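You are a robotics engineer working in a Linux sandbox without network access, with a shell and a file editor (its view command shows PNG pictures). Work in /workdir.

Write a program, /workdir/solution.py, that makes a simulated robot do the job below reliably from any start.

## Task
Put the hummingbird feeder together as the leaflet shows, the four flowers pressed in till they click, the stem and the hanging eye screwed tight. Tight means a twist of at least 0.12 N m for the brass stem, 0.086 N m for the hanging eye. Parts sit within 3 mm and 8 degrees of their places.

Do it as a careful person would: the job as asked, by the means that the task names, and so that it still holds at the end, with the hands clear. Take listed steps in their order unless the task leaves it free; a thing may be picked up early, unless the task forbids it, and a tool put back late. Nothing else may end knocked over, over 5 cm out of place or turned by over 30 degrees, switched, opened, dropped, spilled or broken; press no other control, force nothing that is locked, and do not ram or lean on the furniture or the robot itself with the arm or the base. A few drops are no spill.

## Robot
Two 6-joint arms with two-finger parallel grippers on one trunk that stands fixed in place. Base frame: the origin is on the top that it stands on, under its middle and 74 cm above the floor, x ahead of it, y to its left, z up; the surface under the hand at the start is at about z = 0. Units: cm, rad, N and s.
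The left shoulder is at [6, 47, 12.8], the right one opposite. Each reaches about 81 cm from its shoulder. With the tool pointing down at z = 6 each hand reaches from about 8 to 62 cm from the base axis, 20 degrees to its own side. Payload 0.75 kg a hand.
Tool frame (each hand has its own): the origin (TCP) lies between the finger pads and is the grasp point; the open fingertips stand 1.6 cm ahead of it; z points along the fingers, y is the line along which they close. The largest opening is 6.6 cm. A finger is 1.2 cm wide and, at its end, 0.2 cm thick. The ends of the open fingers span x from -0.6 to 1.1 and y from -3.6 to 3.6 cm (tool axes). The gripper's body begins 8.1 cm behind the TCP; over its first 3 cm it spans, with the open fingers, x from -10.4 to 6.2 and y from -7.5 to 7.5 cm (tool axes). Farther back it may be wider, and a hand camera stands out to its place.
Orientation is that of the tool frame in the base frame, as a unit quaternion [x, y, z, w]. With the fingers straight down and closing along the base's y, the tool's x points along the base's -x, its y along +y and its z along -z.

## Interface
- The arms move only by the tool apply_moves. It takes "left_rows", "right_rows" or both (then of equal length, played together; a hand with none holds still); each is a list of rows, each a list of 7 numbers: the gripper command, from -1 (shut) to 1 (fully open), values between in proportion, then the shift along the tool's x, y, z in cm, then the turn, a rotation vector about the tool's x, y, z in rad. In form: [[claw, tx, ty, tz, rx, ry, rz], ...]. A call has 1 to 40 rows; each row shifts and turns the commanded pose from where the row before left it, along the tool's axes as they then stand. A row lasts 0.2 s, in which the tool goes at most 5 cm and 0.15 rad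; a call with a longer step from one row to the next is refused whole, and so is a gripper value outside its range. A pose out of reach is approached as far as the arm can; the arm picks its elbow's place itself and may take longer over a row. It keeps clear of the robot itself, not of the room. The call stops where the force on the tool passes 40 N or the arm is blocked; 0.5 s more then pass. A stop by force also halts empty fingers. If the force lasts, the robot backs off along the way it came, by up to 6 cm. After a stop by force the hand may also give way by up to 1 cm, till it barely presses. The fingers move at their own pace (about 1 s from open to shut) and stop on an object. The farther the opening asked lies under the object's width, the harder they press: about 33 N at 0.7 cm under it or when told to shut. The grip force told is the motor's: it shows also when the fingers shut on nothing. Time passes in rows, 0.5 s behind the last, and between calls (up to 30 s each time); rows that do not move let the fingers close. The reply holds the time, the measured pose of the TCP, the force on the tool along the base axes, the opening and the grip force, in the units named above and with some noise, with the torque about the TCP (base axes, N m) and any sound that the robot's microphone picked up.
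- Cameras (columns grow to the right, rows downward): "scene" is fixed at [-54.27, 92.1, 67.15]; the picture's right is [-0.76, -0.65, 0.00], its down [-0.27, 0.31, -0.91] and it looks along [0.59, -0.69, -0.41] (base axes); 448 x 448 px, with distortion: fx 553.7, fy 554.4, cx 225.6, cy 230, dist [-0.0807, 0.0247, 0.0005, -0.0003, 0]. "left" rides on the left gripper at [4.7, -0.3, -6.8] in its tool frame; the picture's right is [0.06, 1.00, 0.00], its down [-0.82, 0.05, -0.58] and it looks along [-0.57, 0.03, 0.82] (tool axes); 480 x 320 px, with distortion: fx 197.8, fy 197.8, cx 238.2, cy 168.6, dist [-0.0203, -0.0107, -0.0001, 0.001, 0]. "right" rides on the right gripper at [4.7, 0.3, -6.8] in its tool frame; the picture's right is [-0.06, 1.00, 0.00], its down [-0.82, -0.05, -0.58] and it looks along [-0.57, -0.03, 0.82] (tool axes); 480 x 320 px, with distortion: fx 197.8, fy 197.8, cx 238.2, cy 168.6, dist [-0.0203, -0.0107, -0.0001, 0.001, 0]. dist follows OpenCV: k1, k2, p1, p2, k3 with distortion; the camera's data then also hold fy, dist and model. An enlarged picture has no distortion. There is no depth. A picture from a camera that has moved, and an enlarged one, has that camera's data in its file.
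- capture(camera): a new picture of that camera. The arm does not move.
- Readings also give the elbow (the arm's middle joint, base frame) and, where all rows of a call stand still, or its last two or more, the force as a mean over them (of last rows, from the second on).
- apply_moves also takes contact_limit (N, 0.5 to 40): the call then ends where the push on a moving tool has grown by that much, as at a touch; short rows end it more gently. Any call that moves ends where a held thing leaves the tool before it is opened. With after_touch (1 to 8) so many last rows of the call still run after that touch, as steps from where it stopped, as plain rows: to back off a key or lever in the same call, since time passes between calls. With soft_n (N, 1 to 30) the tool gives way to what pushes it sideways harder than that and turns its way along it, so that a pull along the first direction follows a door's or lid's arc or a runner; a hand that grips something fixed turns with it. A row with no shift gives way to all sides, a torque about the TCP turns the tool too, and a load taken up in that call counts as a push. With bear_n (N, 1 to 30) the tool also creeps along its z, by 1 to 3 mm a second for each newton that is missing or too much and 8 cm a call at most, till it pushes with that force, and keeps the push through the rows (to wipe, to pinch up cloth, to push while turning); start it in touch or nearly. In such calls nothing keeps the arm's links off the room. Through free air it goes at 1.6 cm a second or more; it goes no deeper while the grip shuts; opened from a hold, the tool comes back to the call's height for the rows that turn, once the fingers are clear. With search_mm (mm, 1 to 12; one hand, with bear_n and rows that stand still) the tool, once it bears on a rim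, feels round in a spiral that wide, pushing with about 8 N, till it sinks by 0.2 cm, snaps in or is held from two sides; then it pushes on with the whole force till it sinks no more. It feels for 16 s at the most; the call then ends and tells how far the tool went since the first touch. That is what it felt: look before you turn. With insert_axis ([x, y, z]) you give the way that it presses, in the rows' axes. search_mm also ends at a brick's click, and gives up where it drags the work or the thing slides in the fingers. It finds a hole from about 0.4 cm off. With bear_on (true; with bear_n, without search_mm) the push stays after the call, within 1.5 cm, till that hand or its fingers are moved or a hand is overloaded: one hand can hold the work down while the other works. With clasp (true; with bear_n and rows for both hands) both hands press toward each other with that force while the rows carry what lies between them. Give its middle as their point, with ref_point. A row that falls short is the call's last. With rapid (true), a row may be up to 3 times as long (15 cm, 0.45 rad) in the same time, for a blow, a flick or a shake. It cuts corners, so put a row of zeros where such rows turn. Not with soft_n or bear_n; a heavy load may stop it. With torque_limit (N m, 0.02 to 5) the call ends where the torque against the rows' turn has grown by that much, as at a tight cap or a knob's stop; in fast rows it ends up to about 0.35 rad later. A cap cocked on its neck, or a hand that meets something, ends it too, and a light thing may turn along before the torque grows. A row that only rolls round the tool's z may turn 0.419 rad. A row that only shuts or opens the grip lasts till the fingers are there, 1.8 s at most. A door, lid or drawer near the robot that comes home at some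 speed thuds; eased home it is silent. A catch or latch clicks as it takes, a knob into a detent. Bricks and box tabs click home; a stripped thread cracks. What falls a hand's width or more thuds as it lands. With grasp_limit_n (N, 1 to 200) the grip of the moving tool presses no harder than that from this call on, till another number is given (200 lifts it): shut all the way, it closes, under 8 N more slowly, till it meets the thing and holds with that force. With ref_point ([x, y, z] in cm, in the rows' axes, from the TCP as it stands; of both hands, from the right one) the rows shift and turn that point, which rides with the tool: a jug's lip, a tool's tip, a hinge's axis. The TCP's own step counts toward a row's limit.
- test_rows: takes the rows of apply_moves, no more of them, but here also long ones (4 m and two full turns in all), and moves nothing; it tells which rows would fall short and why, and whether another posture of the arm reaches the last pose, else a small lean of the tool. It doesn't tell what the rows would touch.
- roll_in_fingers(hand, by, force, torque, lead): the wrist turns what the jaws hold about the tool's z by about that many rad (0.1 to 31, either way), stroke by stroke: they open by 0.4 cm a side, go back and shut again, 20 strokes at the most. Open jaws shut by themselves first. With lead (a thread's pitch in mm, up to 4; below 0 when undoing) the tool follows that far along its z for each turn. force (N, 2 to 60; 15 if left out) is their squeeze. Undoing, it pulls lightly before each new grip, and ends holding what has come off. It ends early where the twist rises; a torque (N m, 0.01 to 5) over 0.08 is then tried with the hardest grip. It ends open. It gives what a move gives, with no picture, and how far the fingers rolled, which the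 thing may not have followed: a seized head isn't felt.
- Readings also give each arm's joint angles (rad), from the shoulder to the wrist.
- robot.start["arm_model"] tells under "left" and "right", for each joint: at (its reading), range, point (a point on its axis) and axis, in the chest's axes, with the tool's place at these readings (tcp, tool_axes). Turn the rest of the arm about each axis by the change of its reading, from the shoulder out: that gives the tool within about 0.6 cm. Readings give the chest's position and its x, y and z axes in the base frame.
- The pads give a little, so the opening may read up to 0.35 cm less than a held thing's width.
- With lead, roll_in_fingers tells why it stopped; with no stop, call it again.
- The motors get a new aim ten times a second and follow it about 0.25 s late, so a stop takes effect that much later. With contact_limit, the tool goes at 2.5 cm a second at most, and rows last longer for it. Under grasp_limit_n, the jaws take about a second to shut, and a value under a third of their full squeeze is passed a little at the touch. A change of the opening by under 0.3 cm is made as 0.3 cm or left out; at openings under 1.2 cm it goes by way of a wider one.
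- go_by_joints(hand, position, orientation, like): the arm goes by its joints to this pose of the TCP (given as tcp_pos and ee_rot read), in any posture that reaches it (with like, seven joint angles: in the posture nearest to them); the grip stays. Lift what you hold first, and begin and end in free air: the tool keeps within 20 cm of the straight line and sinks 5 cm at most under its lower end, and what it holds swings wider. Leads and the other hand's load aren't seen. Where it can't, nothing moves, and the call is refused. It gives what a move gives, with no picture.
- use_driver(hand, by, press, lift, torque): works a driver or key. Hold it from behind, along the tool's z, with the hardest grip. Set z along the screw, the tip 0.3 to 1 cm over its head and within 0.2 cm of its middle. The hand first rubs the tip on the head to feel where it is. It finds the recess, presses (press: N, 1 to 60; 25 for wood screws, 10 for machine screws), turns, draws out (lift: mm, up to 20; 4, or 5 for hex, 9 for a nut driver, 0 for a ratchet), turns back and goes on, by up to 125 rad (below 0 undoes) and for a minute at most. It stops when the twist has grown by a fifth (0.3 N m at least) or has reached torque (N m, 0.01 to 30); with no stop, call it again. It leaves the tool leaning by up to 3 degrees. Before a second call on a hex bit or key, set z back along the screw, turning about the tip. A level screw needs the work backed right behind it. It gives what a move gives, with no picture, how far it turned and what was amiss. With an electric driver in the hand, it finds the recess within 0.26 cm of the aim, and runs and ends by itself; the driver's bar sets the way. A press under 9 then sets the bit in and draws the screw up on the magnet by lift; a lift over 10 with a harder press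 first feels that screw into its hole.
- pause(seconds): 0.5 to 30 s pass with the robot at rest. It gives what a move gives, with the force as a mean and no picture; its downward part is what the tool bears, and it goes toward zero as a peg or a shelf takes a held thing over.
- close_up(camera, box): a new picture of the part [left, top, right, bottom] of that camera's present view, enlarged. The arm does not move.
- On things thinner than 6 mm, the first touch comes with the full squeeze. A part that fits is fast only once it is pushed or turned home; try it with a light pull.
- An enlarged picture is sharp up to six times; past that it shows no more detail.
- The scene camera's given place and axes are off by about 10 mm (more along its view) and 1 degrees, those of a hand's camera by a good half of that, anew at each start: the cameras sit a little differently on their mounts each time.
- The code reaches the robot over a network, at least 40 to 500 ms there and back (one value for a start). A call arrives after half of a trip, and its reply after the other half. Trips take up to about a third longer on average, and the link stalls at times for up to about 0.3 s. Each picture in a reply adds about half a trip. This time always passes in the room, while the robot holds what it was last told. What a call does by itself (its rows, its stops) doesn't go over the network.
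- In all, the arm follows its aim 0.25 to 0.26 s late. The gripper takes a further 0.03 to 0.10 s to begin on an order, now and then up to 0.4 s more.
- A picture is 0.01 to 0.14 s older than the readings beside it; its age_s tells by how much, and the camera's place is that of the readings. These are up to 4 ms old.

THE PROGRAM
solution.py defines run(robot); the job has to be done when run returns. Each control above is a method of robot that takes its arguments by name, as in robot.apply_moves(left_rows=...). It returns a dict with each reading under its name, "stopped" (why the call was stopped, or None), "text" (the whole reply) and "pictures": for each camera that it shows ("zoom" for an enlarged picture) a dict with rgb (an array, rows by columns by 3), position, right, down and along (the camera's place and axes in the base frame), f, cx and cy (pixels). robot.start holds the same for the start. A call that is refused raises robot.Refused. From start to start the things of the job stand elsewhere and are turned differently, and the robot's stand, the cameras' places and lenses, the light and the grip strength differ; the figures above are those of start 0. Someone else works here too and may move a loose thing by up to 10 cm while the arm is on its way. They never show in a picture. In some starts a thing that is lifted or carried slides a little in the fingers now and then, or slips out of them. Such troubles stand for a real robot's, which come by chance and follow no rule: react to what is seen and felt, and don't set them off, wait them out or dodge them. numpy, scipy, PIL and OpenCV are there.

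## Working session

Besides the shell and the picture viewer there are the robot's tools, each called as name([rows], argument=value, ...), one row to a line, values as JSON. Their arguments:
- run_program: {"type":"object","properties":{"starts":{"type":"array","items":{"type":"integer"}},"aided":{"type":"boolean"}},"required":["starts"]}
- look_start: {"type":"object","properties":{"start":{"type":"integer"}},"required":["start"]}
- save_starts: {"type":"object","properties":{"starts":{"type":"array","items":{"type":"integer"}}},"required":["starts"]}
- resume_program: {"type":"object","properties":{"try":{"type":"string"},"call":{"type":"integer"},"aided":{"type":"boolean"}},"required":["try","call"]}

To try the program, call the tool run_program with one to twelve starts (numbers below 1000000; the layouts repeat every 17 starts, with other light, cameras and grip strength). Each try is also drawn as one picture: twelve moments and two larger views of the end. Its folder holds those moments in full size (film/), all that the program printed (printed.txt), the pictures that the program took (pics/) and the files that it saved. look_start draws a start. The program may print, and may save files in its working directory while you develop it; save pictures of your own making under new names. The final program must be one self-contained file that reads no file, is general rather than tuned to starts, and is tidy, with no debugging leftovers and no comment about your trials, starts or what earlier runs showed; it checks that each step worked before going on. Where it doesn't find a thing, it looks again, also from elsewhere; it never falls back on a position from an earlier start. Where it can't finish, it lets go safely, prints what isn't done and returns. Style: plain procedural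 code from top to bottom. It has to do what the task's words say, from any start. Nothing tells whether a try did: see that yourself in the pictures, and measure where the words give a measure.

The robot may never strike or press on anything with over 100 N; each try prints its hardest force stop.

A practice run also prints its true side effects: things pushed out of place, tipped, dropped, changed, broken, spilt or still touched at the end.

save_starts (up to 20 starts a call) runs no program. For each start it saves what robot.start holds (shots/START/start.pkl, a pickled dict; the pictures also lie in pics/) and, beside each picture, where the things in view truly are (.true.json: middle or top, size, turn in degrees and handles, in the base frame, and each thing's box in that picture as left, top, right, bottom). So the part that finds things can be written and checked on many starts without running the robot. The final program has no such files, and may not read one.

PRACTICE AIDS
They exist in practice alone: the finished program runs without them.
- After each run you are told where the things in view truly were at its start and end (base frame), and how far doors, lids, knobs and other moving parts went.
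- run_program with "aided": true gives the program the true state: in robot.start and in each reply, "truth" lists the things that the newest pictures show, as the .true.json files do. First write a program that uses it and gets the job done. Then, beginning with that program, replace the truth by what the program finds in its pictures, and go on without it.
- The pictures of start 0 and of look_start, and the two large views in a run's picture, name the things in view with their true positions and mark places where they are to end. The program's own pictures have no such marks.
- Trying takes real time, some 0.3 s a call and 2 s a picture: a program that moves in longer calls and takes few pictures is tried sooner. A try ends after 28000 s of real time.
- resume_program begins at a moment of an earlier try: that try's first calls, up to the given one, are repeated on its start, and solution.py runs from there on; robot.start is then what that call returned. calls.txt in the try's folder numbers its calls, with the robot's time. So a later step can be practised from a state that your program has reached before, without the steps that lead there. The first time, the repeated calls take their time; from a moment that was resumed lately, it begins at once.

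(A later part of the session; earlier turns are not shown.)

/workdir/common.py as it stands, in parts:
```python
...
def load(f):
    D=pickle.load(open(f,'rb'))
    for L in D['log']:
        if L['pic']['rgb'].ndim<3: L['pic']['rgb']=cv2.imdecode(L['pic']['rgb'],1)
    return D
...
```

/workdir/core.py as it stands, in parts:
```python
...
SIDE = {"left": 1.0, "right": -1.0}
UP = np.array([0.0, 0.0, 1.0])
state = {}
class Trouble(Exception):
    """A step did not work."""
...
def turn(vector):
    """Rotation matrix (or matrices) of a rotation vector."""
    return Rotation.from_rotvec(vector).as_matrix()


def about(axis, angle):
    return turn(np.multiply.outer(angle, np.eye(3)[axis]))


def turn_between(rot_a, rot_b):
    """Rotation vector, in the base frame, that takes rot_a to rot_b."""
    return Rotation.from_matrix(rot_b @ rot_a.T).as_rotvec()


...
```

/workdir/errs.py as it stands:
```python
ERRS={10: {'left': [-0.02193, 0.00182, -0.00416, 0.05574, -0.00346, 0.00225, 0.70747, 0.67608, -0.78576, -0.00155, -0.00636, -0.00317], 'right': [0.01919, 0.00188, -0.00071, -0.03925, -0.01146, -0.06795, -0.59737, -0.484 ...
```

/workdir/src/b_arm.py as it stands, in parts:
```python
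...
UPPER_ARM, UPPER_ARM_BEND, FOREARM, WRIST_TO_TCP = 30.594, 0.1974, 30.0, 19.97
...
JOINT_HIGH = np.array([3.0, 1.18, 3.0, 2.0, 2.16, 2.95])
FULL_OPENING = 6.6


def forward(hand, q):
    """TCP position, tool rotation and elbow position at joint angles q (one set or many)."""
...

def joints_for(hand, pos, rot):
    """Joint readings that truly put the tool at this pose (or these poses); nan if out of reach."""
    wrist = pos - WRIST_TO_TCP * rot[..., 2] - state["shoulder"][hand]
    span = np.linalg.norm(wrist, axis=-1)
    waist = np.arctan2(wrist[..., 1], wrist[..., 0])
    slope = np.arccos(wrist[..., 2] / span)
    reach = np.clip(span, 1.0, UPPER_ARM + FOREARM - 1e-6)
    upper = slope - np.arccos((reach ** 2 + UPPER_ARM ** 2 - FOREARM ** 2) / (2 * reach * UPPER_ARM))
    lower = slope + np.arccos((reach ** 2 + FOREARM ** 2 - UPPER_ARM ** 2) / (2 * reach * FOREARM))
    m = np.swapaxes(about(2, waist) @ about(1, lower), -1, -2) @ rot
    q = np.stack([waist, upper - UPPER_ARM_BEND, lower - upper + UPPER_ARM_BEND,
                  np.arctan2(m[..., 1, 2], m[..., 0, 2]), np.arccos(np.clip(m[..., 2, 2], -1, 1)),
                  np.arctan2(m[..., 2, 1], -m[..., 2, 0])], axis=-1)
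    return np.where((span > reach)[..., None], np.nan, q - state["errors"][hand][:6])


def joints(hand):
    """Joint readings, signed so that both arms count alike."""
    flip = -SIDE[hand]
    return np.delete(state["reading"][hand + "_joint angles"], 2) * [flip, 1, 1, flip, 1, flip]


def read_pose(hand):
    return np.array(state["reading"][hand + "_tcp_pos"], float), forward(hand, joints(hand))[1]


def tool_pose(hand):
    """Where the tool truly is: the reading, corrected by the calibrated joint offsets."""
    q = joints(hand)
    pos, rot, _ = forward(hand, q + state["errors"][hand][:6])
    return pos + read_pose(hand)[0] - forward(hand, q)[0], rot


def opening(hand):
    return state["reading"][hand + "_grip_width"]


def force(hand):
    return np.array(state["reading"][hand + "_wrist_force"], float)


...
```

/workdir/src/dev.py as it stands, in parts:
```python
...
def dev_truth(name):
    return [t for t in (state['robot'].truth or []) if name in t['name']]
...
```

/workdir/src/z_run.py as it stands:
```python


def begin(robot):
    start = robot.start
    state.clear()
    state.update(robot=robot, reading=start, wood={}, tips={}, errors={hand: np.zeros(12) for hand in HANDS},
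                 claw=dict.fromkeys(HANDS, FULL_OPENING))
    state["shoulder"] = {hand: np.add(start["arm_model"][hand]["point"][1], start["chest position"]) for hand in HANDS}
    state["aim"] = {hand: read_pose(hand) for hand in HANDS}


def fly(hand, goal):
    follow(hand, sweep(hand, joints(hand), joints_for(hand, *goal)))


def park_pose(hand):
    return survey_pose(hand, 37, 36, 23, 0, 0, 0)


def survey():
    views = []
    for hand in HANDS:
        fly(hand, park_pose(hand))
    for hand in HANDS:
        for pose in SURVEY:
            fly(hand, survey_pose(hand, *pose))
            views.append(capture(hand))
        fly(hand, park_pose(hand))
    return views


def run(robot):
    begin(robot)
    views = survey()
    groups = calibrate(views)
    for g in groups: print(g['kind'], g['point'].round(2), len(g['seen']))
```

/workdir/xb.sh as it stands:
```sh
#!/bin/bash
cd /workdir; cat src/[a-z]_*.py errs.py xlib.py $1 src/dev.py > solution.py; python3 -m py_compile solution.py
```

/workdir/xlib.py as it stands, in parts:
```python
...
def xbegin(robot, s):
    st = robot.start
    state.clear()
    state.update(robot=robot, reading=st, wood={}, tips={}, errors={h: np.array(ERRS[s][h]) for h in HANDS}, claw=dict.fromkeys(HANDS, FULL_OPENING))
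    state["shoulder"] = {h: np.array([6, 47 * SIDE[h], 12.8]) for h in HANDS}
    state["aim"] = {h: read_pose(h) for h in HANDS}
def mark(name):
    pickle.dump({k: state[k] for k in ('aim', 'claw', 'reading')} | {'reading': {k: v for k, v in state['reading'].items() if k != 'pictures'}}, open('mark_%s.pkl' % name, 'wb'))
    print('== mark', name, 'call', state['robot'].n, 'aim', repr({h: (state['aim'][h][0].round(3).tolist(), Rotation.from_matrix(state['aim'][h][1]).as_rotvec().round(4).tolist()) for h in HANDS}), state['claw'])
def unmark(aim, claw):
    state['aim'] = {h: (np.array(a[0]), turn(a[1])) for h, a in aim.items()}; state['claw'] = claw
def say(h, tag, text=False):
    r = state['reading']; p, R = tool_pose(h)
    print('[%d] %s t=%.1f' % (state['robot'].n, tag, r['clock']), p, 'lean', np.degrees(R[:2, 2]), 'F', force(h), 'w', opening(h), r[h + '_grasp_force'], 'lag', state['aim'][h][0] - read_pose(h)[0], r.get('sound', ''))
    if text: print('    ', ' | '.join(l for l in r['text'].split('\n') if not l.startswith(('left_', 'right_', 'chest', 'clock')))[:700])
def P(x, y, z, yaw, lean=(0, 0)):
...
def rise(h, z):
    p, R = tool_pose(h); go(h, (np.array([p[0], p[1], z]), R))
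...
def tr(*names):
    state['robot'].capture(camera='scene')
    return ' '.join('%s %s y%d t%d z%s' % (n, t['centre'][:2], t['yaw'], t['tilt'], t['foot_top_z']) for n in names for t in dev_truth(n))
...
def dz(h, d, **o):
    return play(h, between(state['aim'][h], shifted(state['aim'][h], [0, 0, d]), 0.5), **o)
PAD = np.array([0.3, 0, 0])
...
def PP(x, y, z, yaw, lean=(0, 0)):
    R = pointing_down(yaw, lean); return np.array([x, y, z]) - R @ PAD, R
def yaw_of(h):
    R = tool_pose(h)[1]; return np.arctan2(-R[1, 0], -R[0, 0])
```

View /workdir/runs/018_start10/film.png

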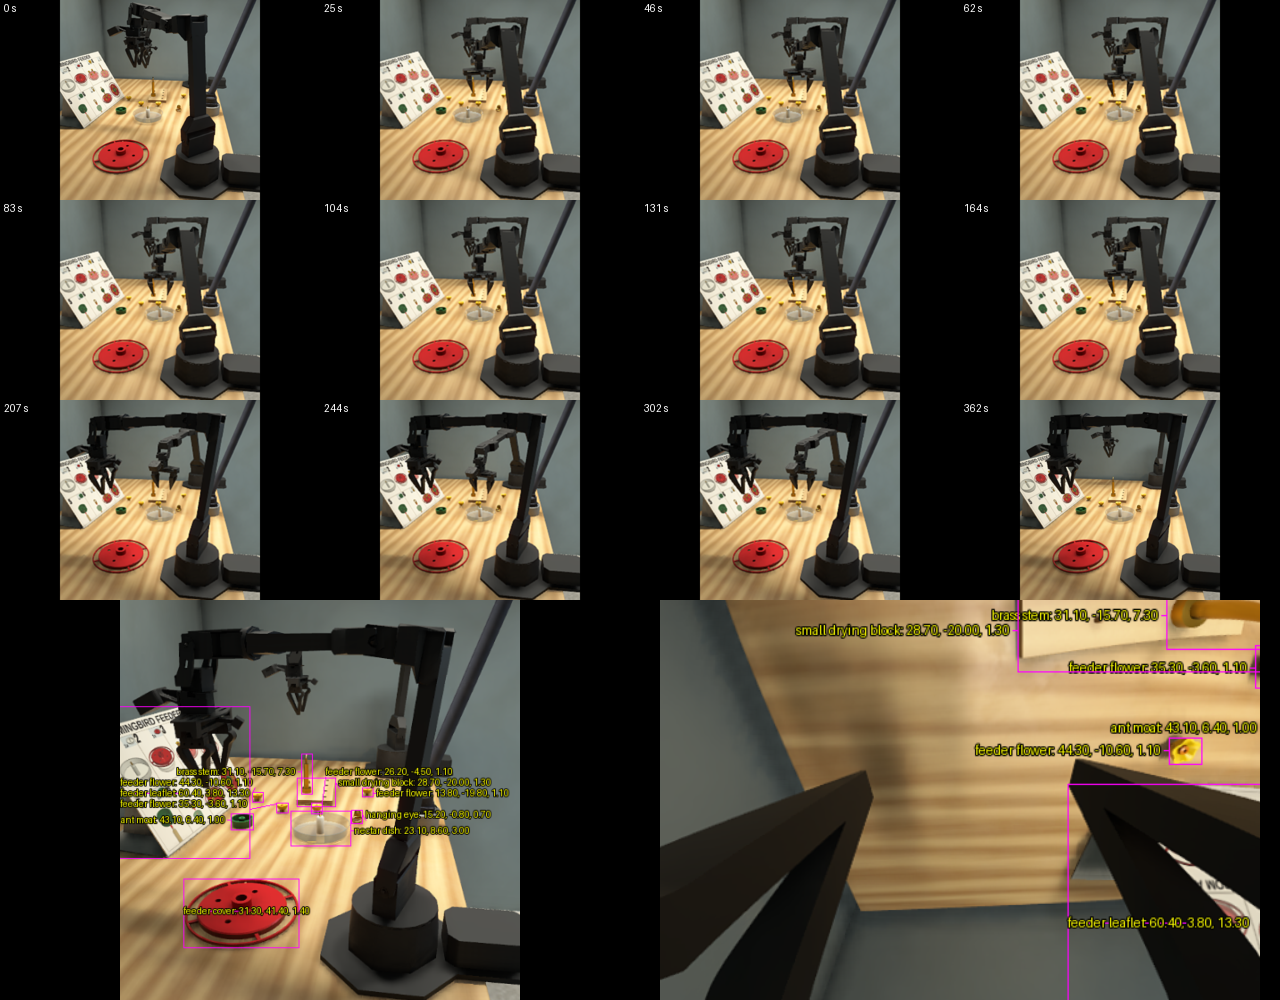

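```bash
cd /workdir && python3 - <<'E'
s=open('src/b_arm.py').read()
head=s[:s.index('def joints_for')]
rest='''def joints_for(hand, pos, rot):
    """Joint readings that truly put the tool at this pose (or these poses); nan if out of reach."""
    wrist = pos - WRIST_TO_TCP * rot[..., 2] - state["shoulder"][hand]
    span = np.linalg.norm(wrist, axis=-1)
    waist = np.arctan2(wrist[..., 1], wrist[..., 0])
    slope = np.arccos(wrist[..., 2] / span)
    reach = np.clip(span, 1.0, UPPER_ARM + FOREARM - 1e-6)
    upper = slope - np.arccos((reach ** 2 + UPPER_ARM ** 2 - FOREARM ** 2) / (2 * reach * UPPER_ARM))
    lower = slope + np.arccos((reach ** 2 + FOREARM ** 2 - UPPER_ARM ** 2) / (2 * reach * FOREARM))
    m = np.swapaxes(about(2, waist) @ about(1, lower), -1, -2) @ rot
    q = np.stack([waist, upper - UPPER_ARM_BEND, lower - upper + UPPER_ARM_BEND,
                  np.arctan2(m[..., 1, 2], m[..., 0, 2]), np.arccos(np.clip(m[..., 2, 2], -1, 1)),
                  np.arctan2(m[..., 2, 1], -m[..., 2, 0])], axis=-1)
    return np.where((span > reach)[..., None], np.nan, q - state["errors"][hand][:6])


def joints(hand):
    """Joint readings, signed so that both arms count alike."""
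    flip = -SIDE[hand]
    return np.delete(state["reading"][hand + "_joint angles"], 2) * [flip, 1, 1, flip, 1, flip]


def aimed_joints(hand):
    return joints_for(hand, *state["aim"][hand]) + state["errors"][hand][:6]


def read_pose(hand):
    return np.array(state["reading"][hand + "_tcp_pos"], float), forward(hand, joints(hand))[1]


def tool_pose(hand):
    """Where the tool truly is: the reading, corrected by the calibrated joint offsets."""
    q = joints(hand)
    pos, rot, _ = forward(hand, q + state["errors"][hand][:6])
    return pos + read_pose(hand)[0] - forward(hand, q)[0], rot


def opening(hand):
    return state["reading"][hand + "_grip_width"]


def reach_of(hand, pos):
    return np.linalg.norm((pos - state["shoulder"][hand])[..., :2], axis=-1)


def push(hand):
    """Downward push in N as the shoulder feels it; the other joints' friction drops out."""
    reading, pos = state["reading"], read_pose(hand)[0]
    torque = np.cross(pos - state["shoulder"][hand], reading[hand + "_wrist_force"])
    torque += 100 * np.array(reading[hand + "_moment"])
    return -torque @ about(2, joints(hand)[0])[:, 1] / reach_of(hand, pos)


def play(hand, aims, rest=1, **options):
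    """Command the tool through a list of poses; returns why it was stopped, if it was."""
    rows, (pos, rot) = [], state["aim"][hand]
    claw = 2 * state["claw"][hand] / FULL_OPENING - 1
    for next_pos, next_rot in aims:
        rows.append([claw, *(rot.T @ (next_pos - pos)), *(rot.T @ turn_between(rot, next_rot))])
        pos, rot = next_pos, next_rot
    rows += [[claw, 0, 0, 0, 0, 0, 0]] * rest
    state["aim"][hand] = pos, rot
    for first in range(0, len(rows), 40):
        batch = np.array(rows[first:first + 40], float).tolist()
        reply = state["reading"] = state["robot"].apply_moves(**{hand + "_rows": batch}, **options)
        state["heard"] += [line for line in reply["text"].splitlines() if line.startswith("heard")]
        if reply["stopped"]:
            state["aim"][hand] = read_pose(hand)
            return reply["stopped"]
    return None


def between(start, end, step, swing=0.12):
    """Evenly spaced poses on the straight way from one pose to another."""
    shift, spin = end[0] - start[0], turn_between(start[1], end[1])
    count = int(np.ceil(max(np.linalg.norm(shift) / step, np.linalg.norm(spin) / swing, 1e-6)))
    return [(start[0] + shift * i / count, turn(spin * i / count) @ start[1]) for i in range(1, count + 1)]


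def drive(hand, route, rest=1, **options):
    """Command the arm through a list of joint angles."""
    if np.isnan(route).any():
        raise Trouble("a pose is out of the %s arm's reach" % hand)
    aims = [state["aim"][hand]]
    for pose in zip(*forward(hand, np.array(route))[:2]):
        aims += between(aims[-1], pose, 4.0, 0.145)
    stopped = play(hand, aims[1:], rest, **options)
    if stopped:
        raise Trouble("the %s arm was stopped: %s" % (hand, stopped))


def with_lag(hand, route, lag):
    """Commands for a route: the joints trail them, and the shoulder much more so when it lifts."""
    lag = np.tile(lag, (len(route), 1))
    lifting = np.diff(route[:, 1], prepend=joints(hand)[1]) < 0
    sag = -SHOULDER_SAG * reach_of(hand, forward(hand, route)[0])
    lag[:, 1] = np.where(lifting, np.minimum(lag[:, 1], sag), np.maximum(lag[:, 1], -0.006))
    return route + lag


def straight(hand, start, goal, step=1.5):
    """Joint angles along the straight way between two true poses."""
    return joints_for(hand, *map(np.array, zip(*between(start, goal, step))))


def go(hand, goal, step=1.5):
    drive(hand, with_lag(hand, straight(hand, tool_pose(hand), goal, step), aimed_joints(hand) - joints(hand)))


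def settle(hand, goal, point=np.zeros(3), within=0.06):
    """Creep up on a pose, against the joints' friction, till a point of the tool is where it should be."""
    for attempt in range(20):
        pos, rot = tool_pose(hand)
        waist = about(2, joints(hand)[0])
        outward, sideways, up = (goal[0] + goal[1] @ point - pos - rot @ point) @ waist
        spin = turn_between(rot, goal[1]) @ waist
        slack, level = within * (1 + attempt / 12), -0.2 < up < 0.2
        stretch = abs(outward) > slack or abs(spin[1]) > 0.022 or not level
        swing = abs(sideways) > slack or np.hypot(spin[0], spin[2]) > 0.028
        if not (stretch or swing):
            return
        change = joints_for(hand, goal[0] - level * up * UP, goal[1]) - joints_for(hand, pos, rot)
        change *= [swing, stretch, stretch, swing, stretch, swing]
        lag = aimed_joints(hand) - joints(hand)
        route = (joints(hand) + change)[None]
        drive(hand, route + lag if level else with_lag(hand, route, lag))


def sink(hand, height, limit, step=0.15):
    """Lower the TCP by the shoulder alone, which keeps it from straying; false if it bears with limit N first."""
    for _ in range(60):
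        pos = tool_pose(hand)[0]
        if pos[2] <= height or push(hand) >= limit:
            break
        aim = aimed_joints(hand)
        aim[1] = max(aim[1], joints(hand)[1] - 0.008) + step / reach_of(hand, pos)
        drive(hand, [aim])
    return tool_pose(hand)[0][2] <= height


def set_claw(hand, width, **options):
    state["claw"][hand] = float(np.clip(width, 0, FULL_OPENING))
    play(hand, [], **options)


def roll(hand, angle, step=0.4, point=np.zeros(3), **options):
    """Roll the wrist about a point of the tool; returns why it was stopped, if it was."""
    pos, rot = state["aim"][hand]
    rots = rot @ about(2, np.linspace(0, angle, int(abs(angle) / step) + 2)[1:])
    return play(hand, [(pos + rot @ point - r @ point, r) for r in rots], **options)


def sweep(hand, q_from, q_to):
    """Joint angles along an arc round the shoulder, with height and reach changing evenly."""
    ends = forward(hand, np.array([q_from, q_to]) + state["errors"][hand][:6])[0] - state["shoulder"][hand]
    angle, reach = np.arctan2(ends[:, 1], ends[:, 0]), np.hypot(ends[:, 0], ends[:, 1])
    length = np.linalg.norm([np.ptp(angle) * reach.max(), np.ptp(reach), np.ptp(ends[:, 2])])
    change = q_to - q_from
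    swing = abs(change[[0, 3, 5]]).sum() + abs(change[[1, 2, 4]].sum())
    count = int(max(length / 2.0, swing / 0.09)) + 2
    share = (1 - np.cos(np.linspace(0, np.pi, count + 1))) / 2
    rot = forward(hand, q_from + np.outer(share, change) + state["errors"][hand][:6])[1]
    angle, reach, height = (np.interp(share, [0, 1], v) for v in (angle, reach, ends[:, 2]))
    pos = np.column_stack([reach * np.cos(angle), reach * np.sin(angle), height]) + state["shoulder"][hand]
    return joints_for(hand, pos, rot)[1:]


def follow(hand, route):
    drive(hand, with_lag(hand, route, np.zeros(6)), rest=2)
'''
open('src/b_arm.py','w').write(head.replace("FULL_OPENING = 6.6\n","FULL_OPENING = 6.6\nSHOULDER_SAG = 0.00062  # rad for each cm of reach\n")+rest)
s=open('xlib.py').read()
s=s.replace("wood={}, tips={},","wood={}, tips={}, heard=[],").replace("'F', force(h),","'push %.1f' % push(h), 'Mz', r[h + '_moment'][2],").replace("'lag', state['aim'][h][0] - read_pose(h)[0], r.get('sound', '')","'lag', ((aimed_joints(h) - joints(h)) * 1000).round().astype(int), state['heard']")
s=s.replace("    if text: print","    state['heard'] = []\n    if text: print")
open('xlib.py','w').write(s)
s=open('src/z_run.py').read().replace("wood={}, tips={},","wood={}, tips={}, heard=[],");open('src/z_run.py','w').write(s)
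E
cat > x8.py <<'E'
def run(robot):
    xbegin(robot, 8)
    unmark({'left': ([37.262, 35.665, 23.053], [0.0523, 3.1288, -0.0136]), 'right': ([20.165, -3.043, 16.8], [-1.2943, 2.8565, 0.0596])}, {'left': 5.5, 'right': 4.4})
    h = 'right'; yaw = 0.9; x, y = 29.3, -16.5
    rise(h, 19); say(h, 'rose'); fly(h, PP(x, y, 18, yaw)); say(h, 'flown'); set_claw(h, 3.6)
    go(h, PP(x, y, 8.6, yaw)); say(h, 'went'); settle(h, PP(x, y, 8.6, yaw)); say(h, 'settled')
    set_claw(h, 0, grasp_limit_n=200); say(h, 'shut'); zg = tool_pose(h)[0][2] - 1.6
    rise(h, 15); say(h, 'lifted'); print(tr('stem', 'block'))
    x, y = dev_truth('dish')[0]['centre'][:2]
    yaw = 3.7
    fly(h, PP(x, y, 16, yaw)); go(h, PP(x, y, zg + 6.3, yaw)); settle(h, PP(x, y, zg + 6.3, yaw), PAD + [0, 0, zg]); say(h, 'over'); print(tr('stem', 'dish'))
    print(sink(h, zg + 5.1, 12)); say(h, 'sunk'); print(tr('stem', 'dish'))
    for i in range(11):
        stop = roll(h, 4.6, 0.14, PAD, torque_limit=0.14); say(h, 'stroke'); print('     ', tr('stem', 'dish', 'cover'))
        if stop: break
        if i == 5: mark('near')
        set_claw(h, 2.8); roll(h, -2.35 - joints(h)[5]); print('     ', tr('stem', 'dish'))
        x, y = dev_truth('stem')[0]['centre'][:2]
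        settle(h, PP(x, y, 12.0, yaw_of(h)), PAD, within=0.12); say(h, 'settled')
        set_claw(h, 0); sink(h, 0, 14, 0.3); say(h, 'pressed')
    mark('tight')
E
./xb.sh x8.py
```

```text
(no output)
```

resume_program(try="011_start8", call=156, aided=true)

```text
start 8: the program ran to its end; ended at 463 s after 184 calls; force stops 0; side effects: hf stem is still touched; picture: runs/019_start8/film.png
truly, at the start (base frame, cm): nectar dish middle [22.5, 2.6, 3.0], turned 28.0 degrees; feeder cover middle [26.5, 31.3, 1.4], turned 6.0 degrees; ant moat middle [42.6, 10.6, 1.0], turned -81.0 degrees; feeder flower middle [37.7, -15.6, 1.1], turned -121.0 degrees; feeder flower middle [39.1, -9.7, 1.1], turned 122.0 degrees; feeder flower middle [36.9, 4.2, 1.1], turned -101.0 degrees; feeder flower middle [17.1, -33.9, 1.1], turned 50.0 degrees; brass stem middle [29.3, -16.5, 7.3], turned 90.0 degrees; hanging eye middle [16.4, -23.4, 0.7], turned 126.0 degrees; feeder leaflet middle [61.5, 12.7, 13.3], turned -90.0 degrees; small drying block middle [26.5, -20.5, 1.3], turned -90.0 degrees
truly, at the end (base frame, cm): nectar dish middle [16.7, 1.9, 2.9], turned -6.0 degrees; feeder cover middle [16.8, 1.9, 3.4], turned -73.0 degrees; ant moat middle [42.6, 10.6, 1.0], turned -81.0 degrees; feeder flower middle [37.7, -15.6, 1.1], turned -121.0 degrees; feeder flower middle [18.2, -2.6, 3.4], turned 126.0 degrees; feeder flower middle [36.9, 4.2, 1.1], turned -101.0 degrees; brass stem middle [16.7, 1.9, 10.5], turned 141.0 degrees; hanging eye middle [16.4, -23.4, 0.7], turned 126.0 degrees; small drying block middle [26.5, -20.5, 1.3], turned -90.0 degrees; feeder leaflet middle [61.5, 12.7, 13.3], turned -90.0 degrees
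w 1.3 25.7 lag [ -6  21  33  20 -17 -21] []
[134] stroke t=377.8 [17.53  1.79 10.71] lean [-0.52 -1.62] push 14.4 Mz 0.06 w 1.32 24.6 lag [ -6  -9  49  14 -27 -15] []
      stem [17.4, 2.0] y0 t0 z[4.8, 16.2] dish [17.4, 2.0] y25 t0 z[0.0, 5.9] cover [17.4, 2.0] y-42 t0 z[2.1, 4.8]
      stem [17.4, 2.0] y0 t0 z[4.9, 16.3] dish [17.4, 2.0] y25 t0 z[0.0, 5.9]
[140] settled t=384.2 [17.06  1.86 12.06] lean [-0.05 -0.14] push -5.6 Mz 0.01 w 2.83 0.1 lag [ -7 -57  28  18 -18 -22] []
[146] pressed t=390.2 [17.07  2.   12.08] lean [0.14 0.17] push 16.4 Mz -0.02 w 1.3 24.9 lag [ -9  21  33  20 -16 -22] []
[147] stroke t=399.6 [17.56  2.12 10.98] lean [-0.36 -0.71] push 16.4 Mz 0.05 w 1.32 24.9 lag [ -7  -6  42  14 -15 -18] []
      stem [17.3, 2.4] y172 t0 z[4.8, 16.2] dish [17.3, 2.4] y23 t0 z[0.0, 5.9] cover [17.4, 2.5] y-43 t0 z[2.1, 4.8]
      stem [17.3, 2.4] y172 t0 z[4.8, 16.2] dish [17.3, 2.4] y23 t0 z[0.0, 5.9]
[153] settled t=406.1 [17.06  2.16 12.15] lean [0.28 0.32] push -3.6 Mz 0.05 w 2.83 0.1 lag [ -7 -51  19  19  -9 -21] []
[159] pressed t=412.3 [17.06  2.32 12.11] lean [0.27 0.26] push 15.9 Mz -0.01 w 1.32 24.8 lag [ -7  15  32  19 -16 -21] []
[160] stroke t=425.7 [17.34  2.48 10.52] lean [-0.36 -1.48] push 11.2 Mz 0.14 w 1.32 25.2 lag [-10 -26  47  15 -22 -21] []
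      stem [16.9, 3.0] y157 t0 z[4.8, 16.2] dish [16.9, 3.0] y10 t0 z[0.0, 5.9] cover [16.9, 3.1] y-57 t0 z[2.1, 4.8]
      stem [17.1, 1.6] y161 t0 z[4.8, 16.2] dish [17.1, 1.6] y14 t0 z[0.0, 5.9]
[166] settled t=432.2 [16.86  1.33 11.98] lean [0.22 0.04] push 0.4 Mz 0.02 w 2.83 0.0 lag [-10 -54  31  23 -13 -31] []
[172] pressed t=438.3 [16.74  1.37 11.97] lean [-0.2  -0.28] push 15.8 Mz -0.02 w 1.3 24.7 lag [-10  17  36  17 -20 -29] []
[173] stroke t=450.9 [17.11  1.49 10.24] lean [-0.6  -1.77] push 12.3 Mz 0.13 w 1.32 24.9 lag [-12 -20  41  16 -14 -23] []
      stem [16.7, 2.0] y141 t0 z[4.8, 16.2] dish [16.7, 2.0] y-7 t0 z[0.0, 5.9] cover [16.8, 2.0] y-73 t0 z[2.1, 4.8]
      stem [16.7, 1.8] y141 t0 z[4.8, 16.2] dish [16.7, 1.8] y-6 t0 z[0.0, 5.9]
[179] settled t=457.5 [16.53  1.52 11.85] lean [ 0.3  -0.39] push -5.8 Mz -0.03 w 2.83 0.1 lag [ -8 -56  25  18 -15 -30] []
[184] pressed t=462.5 [16.48  1.68 11.92] lean [ 0.1  -0.52] push 16.6 Mz 0.0 w 1.3 24.8 lag [ -8   8  41  15 -26 -30] []
== mark tight call 184 aim {'left': ([37.262, 35.665, 23.053], [0.0523, 3.1288, -0.0136]), 'right': ([16.109, 1.857, 10.262], [3.0132, 0.8832, -0.0332])} {'left': 5.5, 'right': 0.0}
real 386 cpu 2
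```

```bash
cd /workdir && cat runs/019_start8/printed.txt | cut -c1-200 | head -60
```

```text
[1] rose t=173.3 [20.52 -3.77 18.92] lean [-0.7  -1.67] push -7.4 Mz 0.04 w 4.4 0.1 lag [ -4 -38  -4  13   1  -3] []
[2] flown t=176.3 [ 29.49 -16.07  18.14] lean [ 0.21 -0.63] push 0.4 Mz -0.03 w 4.4 0.1 lag [ -8 -35  18  10 -14 -10] []
[4] went t=179.5 [ 29.53 -16.38   9.13] lean [0.7  0.51] push 5.3 Mz 0.0 w 3.6 0.1 lag [ -6   9   9  14  -3 -10] []
[7] settled t=182.4 [ 29.52 -16.33   8.5 ] lean [-0.26 -0.05] push -5.2 Mz -0.01 w 3.6 0.1 lag [ -4 -28   4  11 -13  -4] []
[8] shut t=183.7 [ 29.57 -16.24   8.52] lean [-0.05  0.22] push 0.2 Mz 0.02 w 1.3 25.0 lag [ -4 -27   4  11  -8  -4] []
[9] lifted t=185.4 [ 29.44 -16.41  14.55] lean [-0.27 -0.05] push -8.2 Mz 0.0 w 1.3 24.7 lag [ -3 -29 -10  11   1  -3] []
stem [29.2, -16.7] y90 t1 z[7.6, 19.1] block [26.5, -20.5] y-90 t0 z[0.0, 2.6]
[18] over t=200.4 [16.88 -0.91 13.16] lean [-0.23 -0.15] push -4.8 Mz 0.02 w 1.3 24.9 lag [ -5 -38   3  17 -10  -6] []
stem [17.5, -0.5] y-109 t1 z[6.2, 17.6] dish [17.1, -0.7] y28 t0 z[0.0, 5.9]
False
[32] sunk t=213.5 [17.13 -0.6  12.8 ] lean [-0.2  -0.04] push 12.8 Mz -0.05 w 1.3 25.0 lag [-1 19 10 17 -1 -6] []
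stem [17.7, -0.2] y-107 t4 z[5.7, 17.4] dish [17.1, -0.7] y28 t0 z[0.0, 5.9]
[34] stroke t=224.2 [17.43 -0.7  12.11] lean [-0.45 -1.28] push 7.4 Mz 0.12 w 1.32 25.5 lag [ -6   1  15  18 -10   2] []
      stem [17.1, -0.2] y-4 t0 z[5.3, 16.8] dish [17.1, -0.2] y26 t0 z[0.0, 5.9] cover [17.1, -0.1] y-40 t0 z[2.1, 4.8]
      stem [17.1, -0.2] y-4 t0 z[5.4, 16.8] dish [17.1, -0.2] y26 t0 z[0.0, 5.9]
[41] settled t=231.7 [16.9  -0.29 12.13] lean [0.19 0.4 ] push 3.8 Mz -0.03 w 2.83 0.0 lag [-6 -3 18 17 -7 -6] []
[43] pressed t=233.7 [16.91 -0.34 12.05] lean [0.14 0.17] push 14.2 Mz 0.02 w 1.3 24.7 lag [-6  1 18 17 -9 -6] []
[44] stroke t=241.1 [17.19 -0.26 11.95] lean [-0.14  0.  ] push 10.3 Mz 0.07 w 1.3 24.9 lag [ -8  -5  25  13 -14   0] []
      stem [17.1, -0.1] y93 t0 z[5.3, 16.7] dish [17.1, -0.1] y26 t0 z[0.0, 5.9] cover [17.2, -0.1] y-41 t0 z[2.1, 4.8]
      stem [17.1, -0.1] y93 t0 z[5.3, 16.7] dish [17.1, -0.1] y26 t0 z[0.0, 5.9]
[51] settled t=248.6 [16.84 -0.22 11.89] lean [-0.19 -0.22] push -4.9 Mz -0.04 w 2.8 0.0 lag [ -6 -47  12  16 -14  -9] []
[56] pressed t=253.5 [16.91 -0.07 11.9 ] lean [0.04 0.25] push 15.5 Mz -0.02 w 1.32 24.6 lag [-6 17 14 18 -7 -9] []
[57] stroke t=262.9 [17.26  0.07 11.6 ] lean [-0.2  -0.28] push 18.0 Mz 0.07 w 1.32 24.6 lag [ -9   3  27  16 -16  -3] []
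      stem [17.2, 0.3] y-166 t0 z[5.2, 16.6] dish [17.2, 0.3] y26 t0 z[0.0, 5.9] cover [17.2, 0.3] y-41 t0 z[2.1, 4.8]
      stem [17.2, 0.3] y-166 t0 z[5.2, 16.6] dish [17.2, 0.3] y26 t0 z[0.0, 5.9]
[63] settled t=269.4 [16.93  0.1  12.08] lean [-0.17  0.13] push -6.5 Mz 0.0 w 2.83 0.0 lag [ -7 -42  -2  15  -5 -10] []
[71] pressed t=277.4 [16.99  0.3  12.12] lean [-0.18  0.07] push 14.6 Mz -0.01 w 1.3 25.0 lag [ -5  25  14  15 -14  -8] []
[72] stroke t=285.2 [17.41  0.52 11.44] lean [-0.41 -0.4 ] push 17.8 Mz 0.05 w 1.32 25.4 lag [ -7   5  27  13 -15  -8] []
      stem [17.3, 0.7] y-58 t0 z[5.1, 16.5] dish [17.3, 0.7] y26 t0 z[0.0, 5.9] cover [17.3, 0.8] y-41 t0 z[2.1, 4.8]
      stem [17.3, 0.7] y-58 t0 z[5.1, 16.5] dish [17.3, 0.7] y26 t0 z[0.0, 5.9]
[78] settled t=291.7 [17.02  0.55 12.15] lean [0.23 0.09] push -1.4 Mz 0.02 w 2.83 0.1 lag [ -3 -43  11  18 -14 -10] []
[84] pressed t=298.1 [17.01  0.68 12.14] lean [0.32 0.48] push 15.9 Mz 0.0 w 1.3 24.8 lag [ -4  22  15  18 -10 -10] []
[85] stroke t=305.5 [17.39  0.82 11.73] lean [0.   0.09] push 18.4 Mz 0.08 w 1.3 24.9 lag [ -5   6  26  14 -13 -11] []
      stem [17.3, 1.1] y39 t0 z[5.1, 16.5] dish [17.3, 1.0] y25 t0 z[0.0, 5.9] cover [17.3, 1.1] y-41 t0 z[2.1, 4.8]
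      stem [17.3, 1.0] y39 t0 z[5.1, 16.5] dish [17.3, 1.0] y25 t0 z[0.0, 5.9]
[92] settled t=313.2 [16.89  0.79 12.05] lean [0.1  0.01] push -6.9 Mz 0.06 w 2.8 0.1 lag [ -8 -42  -3  21  -1  -7] []
[102] pressed t=323.2 [16.98  1.06 11.69] lean [-0.27 -0.56] push 18.0 Mz -0.02 w 1.32 25.2 lag [ -6  22  23  17 -15 -16] []
[103] stroke t=332.2 [17.47  1.24 10.97] lean [-0.47 -1.15] push 17.5 Mz 0.08 w 1.32 24.9 lag [ -5   2  32  16 -15  -5] []
      stem [17.3, 1.5] y143 t0 z[5.0, 16.4] dish [17.3, 1.5] y25 t0 z[0.0, 5.9] cover [17.4, 1.5] y-42 t0 z[2.1, 4.8]
== mark near call 104 aim {'left': ([37.262, 35.665, 23.053], [0.0523, 3.1288, -0.0136]), 'right': ([16.888, 1.429, 9.816], [-1.3785, -2.7998, 0.0385])} {'left': 5.5, 'right': 0.0}
      stem [17.3, 1.5] y143 t0 z[5.0, 16.4] dish [17.3, 1.5] y25 t0 z[0.0, 5.9]
[110] settled t=339.9 [17.04  1.37 11.9 ] lean [-0.04 -0.08] push 0.1 Mz 0.02 w 2.83 0.0 lag [ -7  -8  18  17  -8 -14] []
[117] pressed t=347.1 [17.05  1.45 11.77] lean [-0.13 -0.47] push 18.9 Mz 0.01 w 1.3 25.0 lag [ -7  21  30  17 -18 -14] []
[118] stroke t=354.5 [17.5  1.5 11. ] lean [-0.36 -0.95] push 13.2 Mz 0.05 w 1.32 25.2 lag [ -6   3  34  14 -13 -12] []
      stem [17.3, 1.7] y-108 t0 z[4.9, 16.3] dish [17.3, 1.7] y25 t0 z[0.0, 5.9] cover [17.4, 1.8] y-42 t0 z[2.1, 4.8]
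      stem [17.3, 1.7] y-108 t0 z[4.9, 16.3] dish [17.3, 1.7] y25 t0 z[0.0, 5.9]
[124] settled t=361.4 [17.1   1.56 12.14] lean [0.1  0.53] push -0.6 Mz 0.05 w 2.83 0.1 lag [ -4 -49  17  16  -5 -12] []
[133] pressed t=370.4 [17.15  1.66 11.68] lean [ 0.13 -0.35] push 14.2 Mz 0.0 w 1.3 25.7 lag [ -6  21  33  20 -17 -21] []
[134] stroke t=377.8 [17.53  1.79 10.71] lean [-0.52 -1.62] push 14.4 Mz 0.06 w 1.32 24.6 lag [ -6  -9  49  14 -27 -15] []
      stem [17.4, 2.0] y0 t0 z[4.8, 16.2] dish [17.4, 2.0] y25 t0 z[0.0, 5.9] cover [17.4, 2.0] y-42 t0 z[2.1, 4.8]
      stem [17.4, 2.0] y0 t0 z[4.9, 16.3] dish [17.4, 2.0] y25 t0 z[0.0, 5.9]
[140] settled t=384.2 [17.06  1.86 12.06] lean [-0.05 -0.14] push -5.6 Mz 0.01 w 2.83 0.1 lag [ -7 -57  28  18 -18 -22] []
[146] pressed t=390.2 [17.07  2.   12.08] lean [0.14 0.17] push 16.4 Mz -0.02 w 1.3 24.9 lag [ -9  21  33  20 -16 -22] []
[147] stroke t=399.6 [17.56  2.12 10.98] lean [-0.36 -0.71] push 16.4 Mz 0.05 w 1.32 24.9 lag [ -7  -6  42  14 -15 -18] []
      stem [17.3, 2.4] y172 t0 z[4.8, 16.2] dish [17.3, 2.4] y23 t0 z[0.0, 5.9] cover [17.4, 2.5] y-43 t0 z[2.1, 4.8]
      stem [17.3, 2.4] y172 t0 z[4.8, 16.2] dish [17.3, 2.4] y23 t0 z[0.0, 5.9]
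[153] settled t=406.1 [17.06  2.16 12.15] lean [0.28 0.32] push -3.6 Mz 0.05 w 2.83 0.1 lag [ -7 -51  19  19  -9 -21] []
[159] pressed t=412.3 [17.06  2.32 12.11] lean [0.27 0.26] push 15.9 Mz -0.01 w 1.32 24.8 lag [ -7  15  32  19 -16 -21] []
[160] stroke t=425.7 [17.34  2.48 10.52] lean [-0.36 -1.48] push 11.2 Mz 0.14 w 1.32 25.2 lag [-10 -26  47  15 -22 -21] []
      stem [16.9, 3.0] y157 t0 z[4.8, 16.2] dish [16.9, 3.0] y10 t0 z[0.0, 5.9] cover [16.9, 3.1] y-57 t0 z[2.1, 4.8]
```

```bash
cd /workdir && cat > x9.py <<'E'
def mz(h, n=3):
    v = []
    for i in range(n): play(h, [], rest=1); v.append(state['reading'][h + '_moment'][2])
    return v
def run(robot):
    xbegin(robot, 8)
    unmark({'left': ([37.262, 35.665, 23.053], [0.0523, 3.1288, -0.0136]), 'right': ([16.109, 1.857, 10.262], [3.0132, 0.8832, -0.0332])}, {'left': 5.5, 'right': 0.0})
    h = 'right'; say(h, 'start'); print(tr('stem', 'dish'))
    for i in range(16):
        roll(h, 0.015 if i < 8 else 0.08, 0.1, PAD)
        print(joints(h)[5], ((aimed_joints(h) - joints(h)) * 1000).round()[5], mz(h), '%.1f %.2f' % (push(h), tool_pose(h)[0][2]), tr('stem', 'dish'))
    h = 'left'; say(h, 'start')
    for i in range(3):
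        roll(h, 2.3, 0.14, PAD); roll(h, -2.3, 0.4); roll(h, -0.2); roll(h, 0.2); print(joints(h), aimed_joints(h)); say(h, 'rolled')
E
./xb.sh x9.py
```

```text
(no output)
```

resume_program(try="019_start8", call=340, aided=true)

```text
start 8: the program ran to its end; ended at 544 s after 93 calls; force stops 0; side effects: hf stem is still touched; picture: runs/020_start8/film.png
truly, at the start (base frame, cm): nectar dish middle [22.5, 2.6, 3.0], turned 28.0 degrees; feeder cover middle [26.5, 31.3, 1.4], turned 6.0 degrees; ant moat middle [42.6, 10.6, 1.0], turned -81.0 degrees; feeder flower middle [37.7, -15.6, 1.1], turned -121.0 degrees; feeder flower middle [39.1, -9.7, 1.1], turned 122.0 degrees; feeder flower middle [36.9, 4.2, 1.1], turned -101.0 degrees; feeder flower middle [17.1, -33.9, 1.1], turned 50.0 degrees; brass stem middle [29.3, -16.5, 7.3], turned 90.0 degrees; hanging eye middle [16.4, -23.4, 0.7], turned 126.0 degrees; feeder leaflet middle [61.5, 12.7, 13.3], turned -90.0 degrees; small drying block middle [26.5, -20.5, 1.3], turned -90.0 degrees
truly, at the end (base frame, cm): nectar dish middle [16.8, 2.1, 2.9], turned -7.0 degrees; feeder cover middle [16.8, 2.1, 3.4], turned -74.0 degrees; ant moat middle [42.6, 10.6, 1.0], turned -81.0 degrees; feeder flower middle [37.7, -15.6, 1.1], turned -121.0 degrees; feeder flower middle [18.1, -2.5, 3.4], turned 125.0 degrees; feeder flower middle [36.9, 4.2, 1.1], turned -101.0 degrees; brass stem middle [16.8, 2.1, 10.5], turned 140.0 degrees; hanging eye middle [16.4, -23.4, 0.7], turned 126.0 degrees; small drying block middle [26.5, -20.5, 1.3], turned -90.0 degrees; feeder leaflet middle [61.5, 12.7, 13.3], turned -90.0 degrees
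6.7, 1.9] y-6 t0 z[0.0, 5.9]
-2.306 -19.0 [0.07, 0.09, 0.05] 12.5 11.87 stem [16.7, 2.0] y141 t0 z[4.8, 16.2] dish [16.7, 2.0] y-6 t0 z[0.0, 5.9]
-2.278 -32.0 [0.05, 0.05, 0.0] 12.2 11.87 stem [16.7, 2.0] y141 t0 z[4.8, 16.2] dish [16.7, 2.0] y-6 t0 z[0.0, 5.9]
-2.276 -19.0 [0.03, 0.03, 0.09] 9.1 11.86 stem [16.7, 2.0] y141 t0 z[4.8, 16.2] dish [16.7, 2.0] y-6 t0 z[0.0, 5.9]
-2.251 -29.0 [0.01, 0.02, 0.03] 17.1 11.78 stem [16.7, 2.0] y141 t0 z[4.8, 16.2] dish [16.7, 2.0] y-6 t0 z[0.0, 5.9]
-2.238 -27.0 [0.04, 0.05, 0.05] 12.5 11.77 stem [16.8, 2.1] y141 t0 z[4.8, 16.2] dish [16.8, 2.1] y-6 t0 z[0.0, 5.9]
-2.227 -23.0 [0.13, 0.09, 0.11] 9.2 11.76 stem [16.8, 2.1] y141 t0 z[4.8, 16.2] dish [16.8, 2.1] y-7 t0 z[0.0, 5.9]
-2.215 -20.0 [0.06, 0.12, 0.05] 9.7 11.76 stem [16.8, 2.1] y141 t0 z[4.8, 16.2] dish [16.8, 2.1] y-7 t0 z[0.0, 5.9]
-2.133 -22.0 [0.09, 0.11, 0.04] 15.9 11.69 stem [16.8, 2.1] y141 t0 z[4.8, 16.2] dish [16.8, 2.1] y-7 t0 z[0.0, 5.9]
-2.058 -16.0 [0.12, 0.15, 0.1] 7.9 11.65 stem [16.8, 2.1] y141 t0 z[4.8, 16.2] dish [16.8, 2.1] y-7 t0 z[0.0, 5.9]
-1.972 -22.0 [0.09, 0.1, 0.08] 14.3 11.61 stem [16.8, 2.1] y140 t0 z[4.8, 16.2] dish [16.8, 2.1] y-7 t0 z[0.0, 5.9]
-1.888 -26.0 [0.06, 0.07, 0.07] 10.3 11.57 stem [16.8, 2.1] y140 t0 z[4.8, 16.2] dish [16.8, 2.1] y-7 t0 z[0.0, 5.9]
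-1.812 -22.0 [0.11, 0.05, 0.04] 14.1 11.51 stem [16.8, 2.1] y140 t0 z[4.8, 16.2] dish [16.8, 2.1] y-7 t0 z[0.0, 5.9]
-1.74 -14.0 [0.14, 0.11, 0.13] 12.8 11.47 stem [16.8, 2.1] y140 t0 z[4.8, 16.2] dish [16.8, 2.1] y-7 t0 z[0.0, 5.9]
-1.651 -23.0 [0.06, 0.09, 0.1] 14.1 11.42 stem [16.8, 2.1] y140 t0 z[4.8, 16.2] dish [16.8, 2.1] y-7 t0 z[0.0, 5.9]
-1.573 -20.0 [0.09, 0.05, 0.07] 14.3 11.38 stem [16.8, 2.1] y140 t0 z[4.8, 16.2] dish [16.8, 2.1] y-7 t0 z[0.0, 5.9]
[81] start t=518.9 [37.01 36.1  23.04] lean [ 0.11 -0.93] push -0.5 Mz 0.02 w 5.55 0.1 lag [-12   5  -3  15   6 -15] []
[-0.35 -0.11  1.69 -0.02  1.54 -0.32] [-0.36 -0.11  1.69 -0.    1.55 -0.32]
[85] rolled t=527.3 [36.64 35.82 22.74] lean [-0.4  -0.63] push -0.8 Mz 0.04 w 5.55 0.1 lag [-11  -8   0  13   4  -2] []
[-0.36 -0.11  1.71 -0.02  1.54 -0.33] [-0.37 -0.13  1.71 -0.    1.55 -0.33]
[89] rolled t=535.5 [36.22 35.56 22.52] lean [-0.82 -0.41] push -1.4 Mz 0.05 w 5.55 0.1 lag [ -8 -15   1  12   3  -5] []
[-0.37 -0.12  1.72 -0.02  1.54 -0.34] [-0.38 -0.14  1.72 -0.    1.55 -0.35]
[93] rolled t=543.6 [35.77 35.33 22.54] lean [-0.84 -0.46] push -0.1 Mz 0.0 w 5.55 0.1 lag [-10 -18   5  13   2  -7] []
real 135 cpu 1
```

```bash
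cd /workdir && cat runs/020_start8/printed.txt | cut -c1-200 | head -12
```

```text
[0] start t=462.5 [16.48  1.68 11.9 ] lean [ 0.1  -0.52] push 16.4 Mz 0.0 w 1.3 25.0 lag [ -8   8  41  15 -26 -30] []
stem [16.7, 1.9] y141 t0 z[4.8, 16.2] dish [16.7, 1.9] y-6 t0 z[0.0, 5.9]
-2.314 -26.0 [0.03, 0.07, 0.03] 14.1 11.88 stem [16.7, 1.9] y141 t0 z[4.8, 16.2] dish [16.7, 1.9] y-6 t0 z[0.0, 5.9]
-2.306 -19.0 [0.07, 0.09, 0.05] 12.5 11.87 stem [16.7, 2.0] y141 t0 z[4.8, 16.2] dish [16.7, 2.0] y-6 t0 z[0.0, 5.9]
-2.278 -32.0 [0.05, 0.05, 0.0] 12.2 11.87 stem [16.7, 2.0] y141 t0 z[4.8, 16.2] dish [16.7, 2.0] y-6 t0 z[0.0, 5.9]
-2.276 -19.0 [0.03, 0.03, 0.09] 9.1 11.86 stem [16.7, 2.0] y141 t0 z[4.8, 16.2] dish [16.7, 2.0] y-6 t0 z[0.0, 5.9]
-2.251 -29.0 [0.01, 0.02, 0.03] 17.1 11.78 stem [16.7, 2.0] y141 t0 z[4.8, 16.2] dish [16.7, 2.0] y-6 t0 z[0.0, 5.9]
-2.238 -27.0 [0.04, 0.05, 0.05] 12.5 11.77 stem [16.8, 2.1] y141 t0 z[4.8, 16.2] dish [16.8, 2.1] y-6 t0 z[0.0, 5.9]
-2.227 -23.0 [0.13, 0.09, 0.11] 9.2 11.76 stem [16.8, 2.1] y141 t0 z[4.8, 16.2] dish [16.8, 2.1] y-7 t0 z[0.0, 5.9]
-2.215 -20.0 [0.06, 0.12, 0.05] 9.7 11.76 stem [16.8, 2.1] y141 t0 z[4.8, 16.2] dish [16.8, 2.1] y-7 t0 z[0.0, 5.9]
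-2.133 -22.0 [0.09, 0.11, 0.04] 15.9 11.69 stem [16.8, 2.1] y141 t0 z[4.8, 16.2] dish [16.8, 2.1] y-7 t0 z[0.0, 5.9]
-2.058 -16.0 [0.12, 0.15, 0.1] 7.9 11.65 stem [16.8, 2.1] y141 t0 z[4.8, 16.2] dish [16.8, 2.1] y-7 t0 z[0.0, 5.9]
```

```bash
cd /workdir && python3 - <<'E'
import pickle
D=pickle.load(open('runs/019_start8/log.pkl','rb'))
for i,(n,k,r) in enumerate(D['log']):
    t=[l for l in r['text'].split('\n') if not l.startswith(('left_','right_','chest','clock','right joints allow'))]
    if n=='apply_moves' and t: print(i+1,len(k.get('right_rows',[])),t)
print(D['log'][159][2].keys())
print(D['log'][159][2]['text'])
E
tail -5 runs/019_start8/calls.txt
```

```text
dict_keys(['stopped', 'text', 'clock', 'left_tcp_pos', 'left_ee_rot', 'left_wrist_force', 'left_moment', 'left_grip_width', 'left_grasp_force', 'left_joint angles', 'left_elbow', 'right_tcp_pos', 'right_ee_rot', 'right_wrist_force', 'right_moment', 'right_grip_width', 'right_grasp_force', 'right_joint angles', 'right_elbow', "right joints allow a turn about the tool's z of", 'chest position', 'chest axes', 'truth', 'pictures'])
clock: 425.7
left_tcp_pos: [37.27, 35.78, 23.09]
left_ee_rot: [0.017, 1.0, -0.012, 0.008]
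left_wrist_force: [-0.7, -0.5, -0.6]
left_moment: [0.0, 0.03, 0.04]
left_grip_width: 5.55
left_grasp_force: 0.1
left_joint angles: [0.333, -0.105, 0.0, 1.682, 0.019, 1.543, 0.297]
left_elbow: [8.59, 46.1, 43.32]
right_tcp_pos: [16.88, 3.13, 10.46]
right_ee_rot: [0.437, 0.899, -0.004, -0.002]
right_wrist_force: [2.4, 13.6, 10.8]
right_moment: [-0.12, 0.11, 0.14]
right_grip_width: 1.32
right_grasp_force: 25.2
right_joint angles: [1.354, 0.592, 0.0, 1.11, 0.007, 1.445, 2.257]
right_elbow: [10.61, -25.82, 34.41]
right joints allow a turn about the tool's z of: [0.698, -5.236]
chest position: [0.0, 0.0, 12.79]
chest axes: [[1.0, 0.0, 0.0], [0.0, 1.0, 0.0], [0.0, 0.0, 1.0]]
336 458.5 s apply_moves
337 459.5 s apply_moves
338 460.5 s apply_moves
339 461.5 s apply_moves
340 462.5 s apply_moves
```

```bash
cd /workdir && cat > x10.py <<'E'
def run(robot):
    xbegin(robot, 8)
    unmark({'left': ([37.262, 35.665, 23.053], [0.0523, 3.1288, -0.0136]), 'right': ([16.109, 1.857, 10.262], [3.0132, 0.8832, -0.0332])}, {'left': 5.5, 'right': 0.0})
    h = 'right'; say(h, 'start'); print(tr('stem', 'dish'))
    set_claw(h, 3.0); rise(h, 19.5); fly(h, PP(17, 1, 19.5, 1.35)); say(h, 'up')
    p, R = state['aim'][h]
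    state['reading'] = robot.go_by_joints(hand=h, position=p.tolist(), orientation=Rotation.from_matrix(R).as_quat().tolist()); say(h, 'resync', 1)
    for z in (14.0, 12.6, 10.6):
        tr('stem'); x, y = dev_truth('stem')[0]['centre'][:2]
        go(h, PP(x, y, z + 0.5, 1.35)); settle(h, PP(x, y, z, 1.35), PAD, within=0.1); say(h, 'settled')
        set_claw(h, 0); sink(h, 0, 8, 0.3); say(h, 'touch')
        for i in range(3):
            dz(h, -0.5); say(h, 'slide')
        play(h, [], rest=10); say(h, 'rest')
        dz(h, 1.0); set_claw(h, 3.0)
E
./xb.sh x10.py
```

```text
(no output)
```

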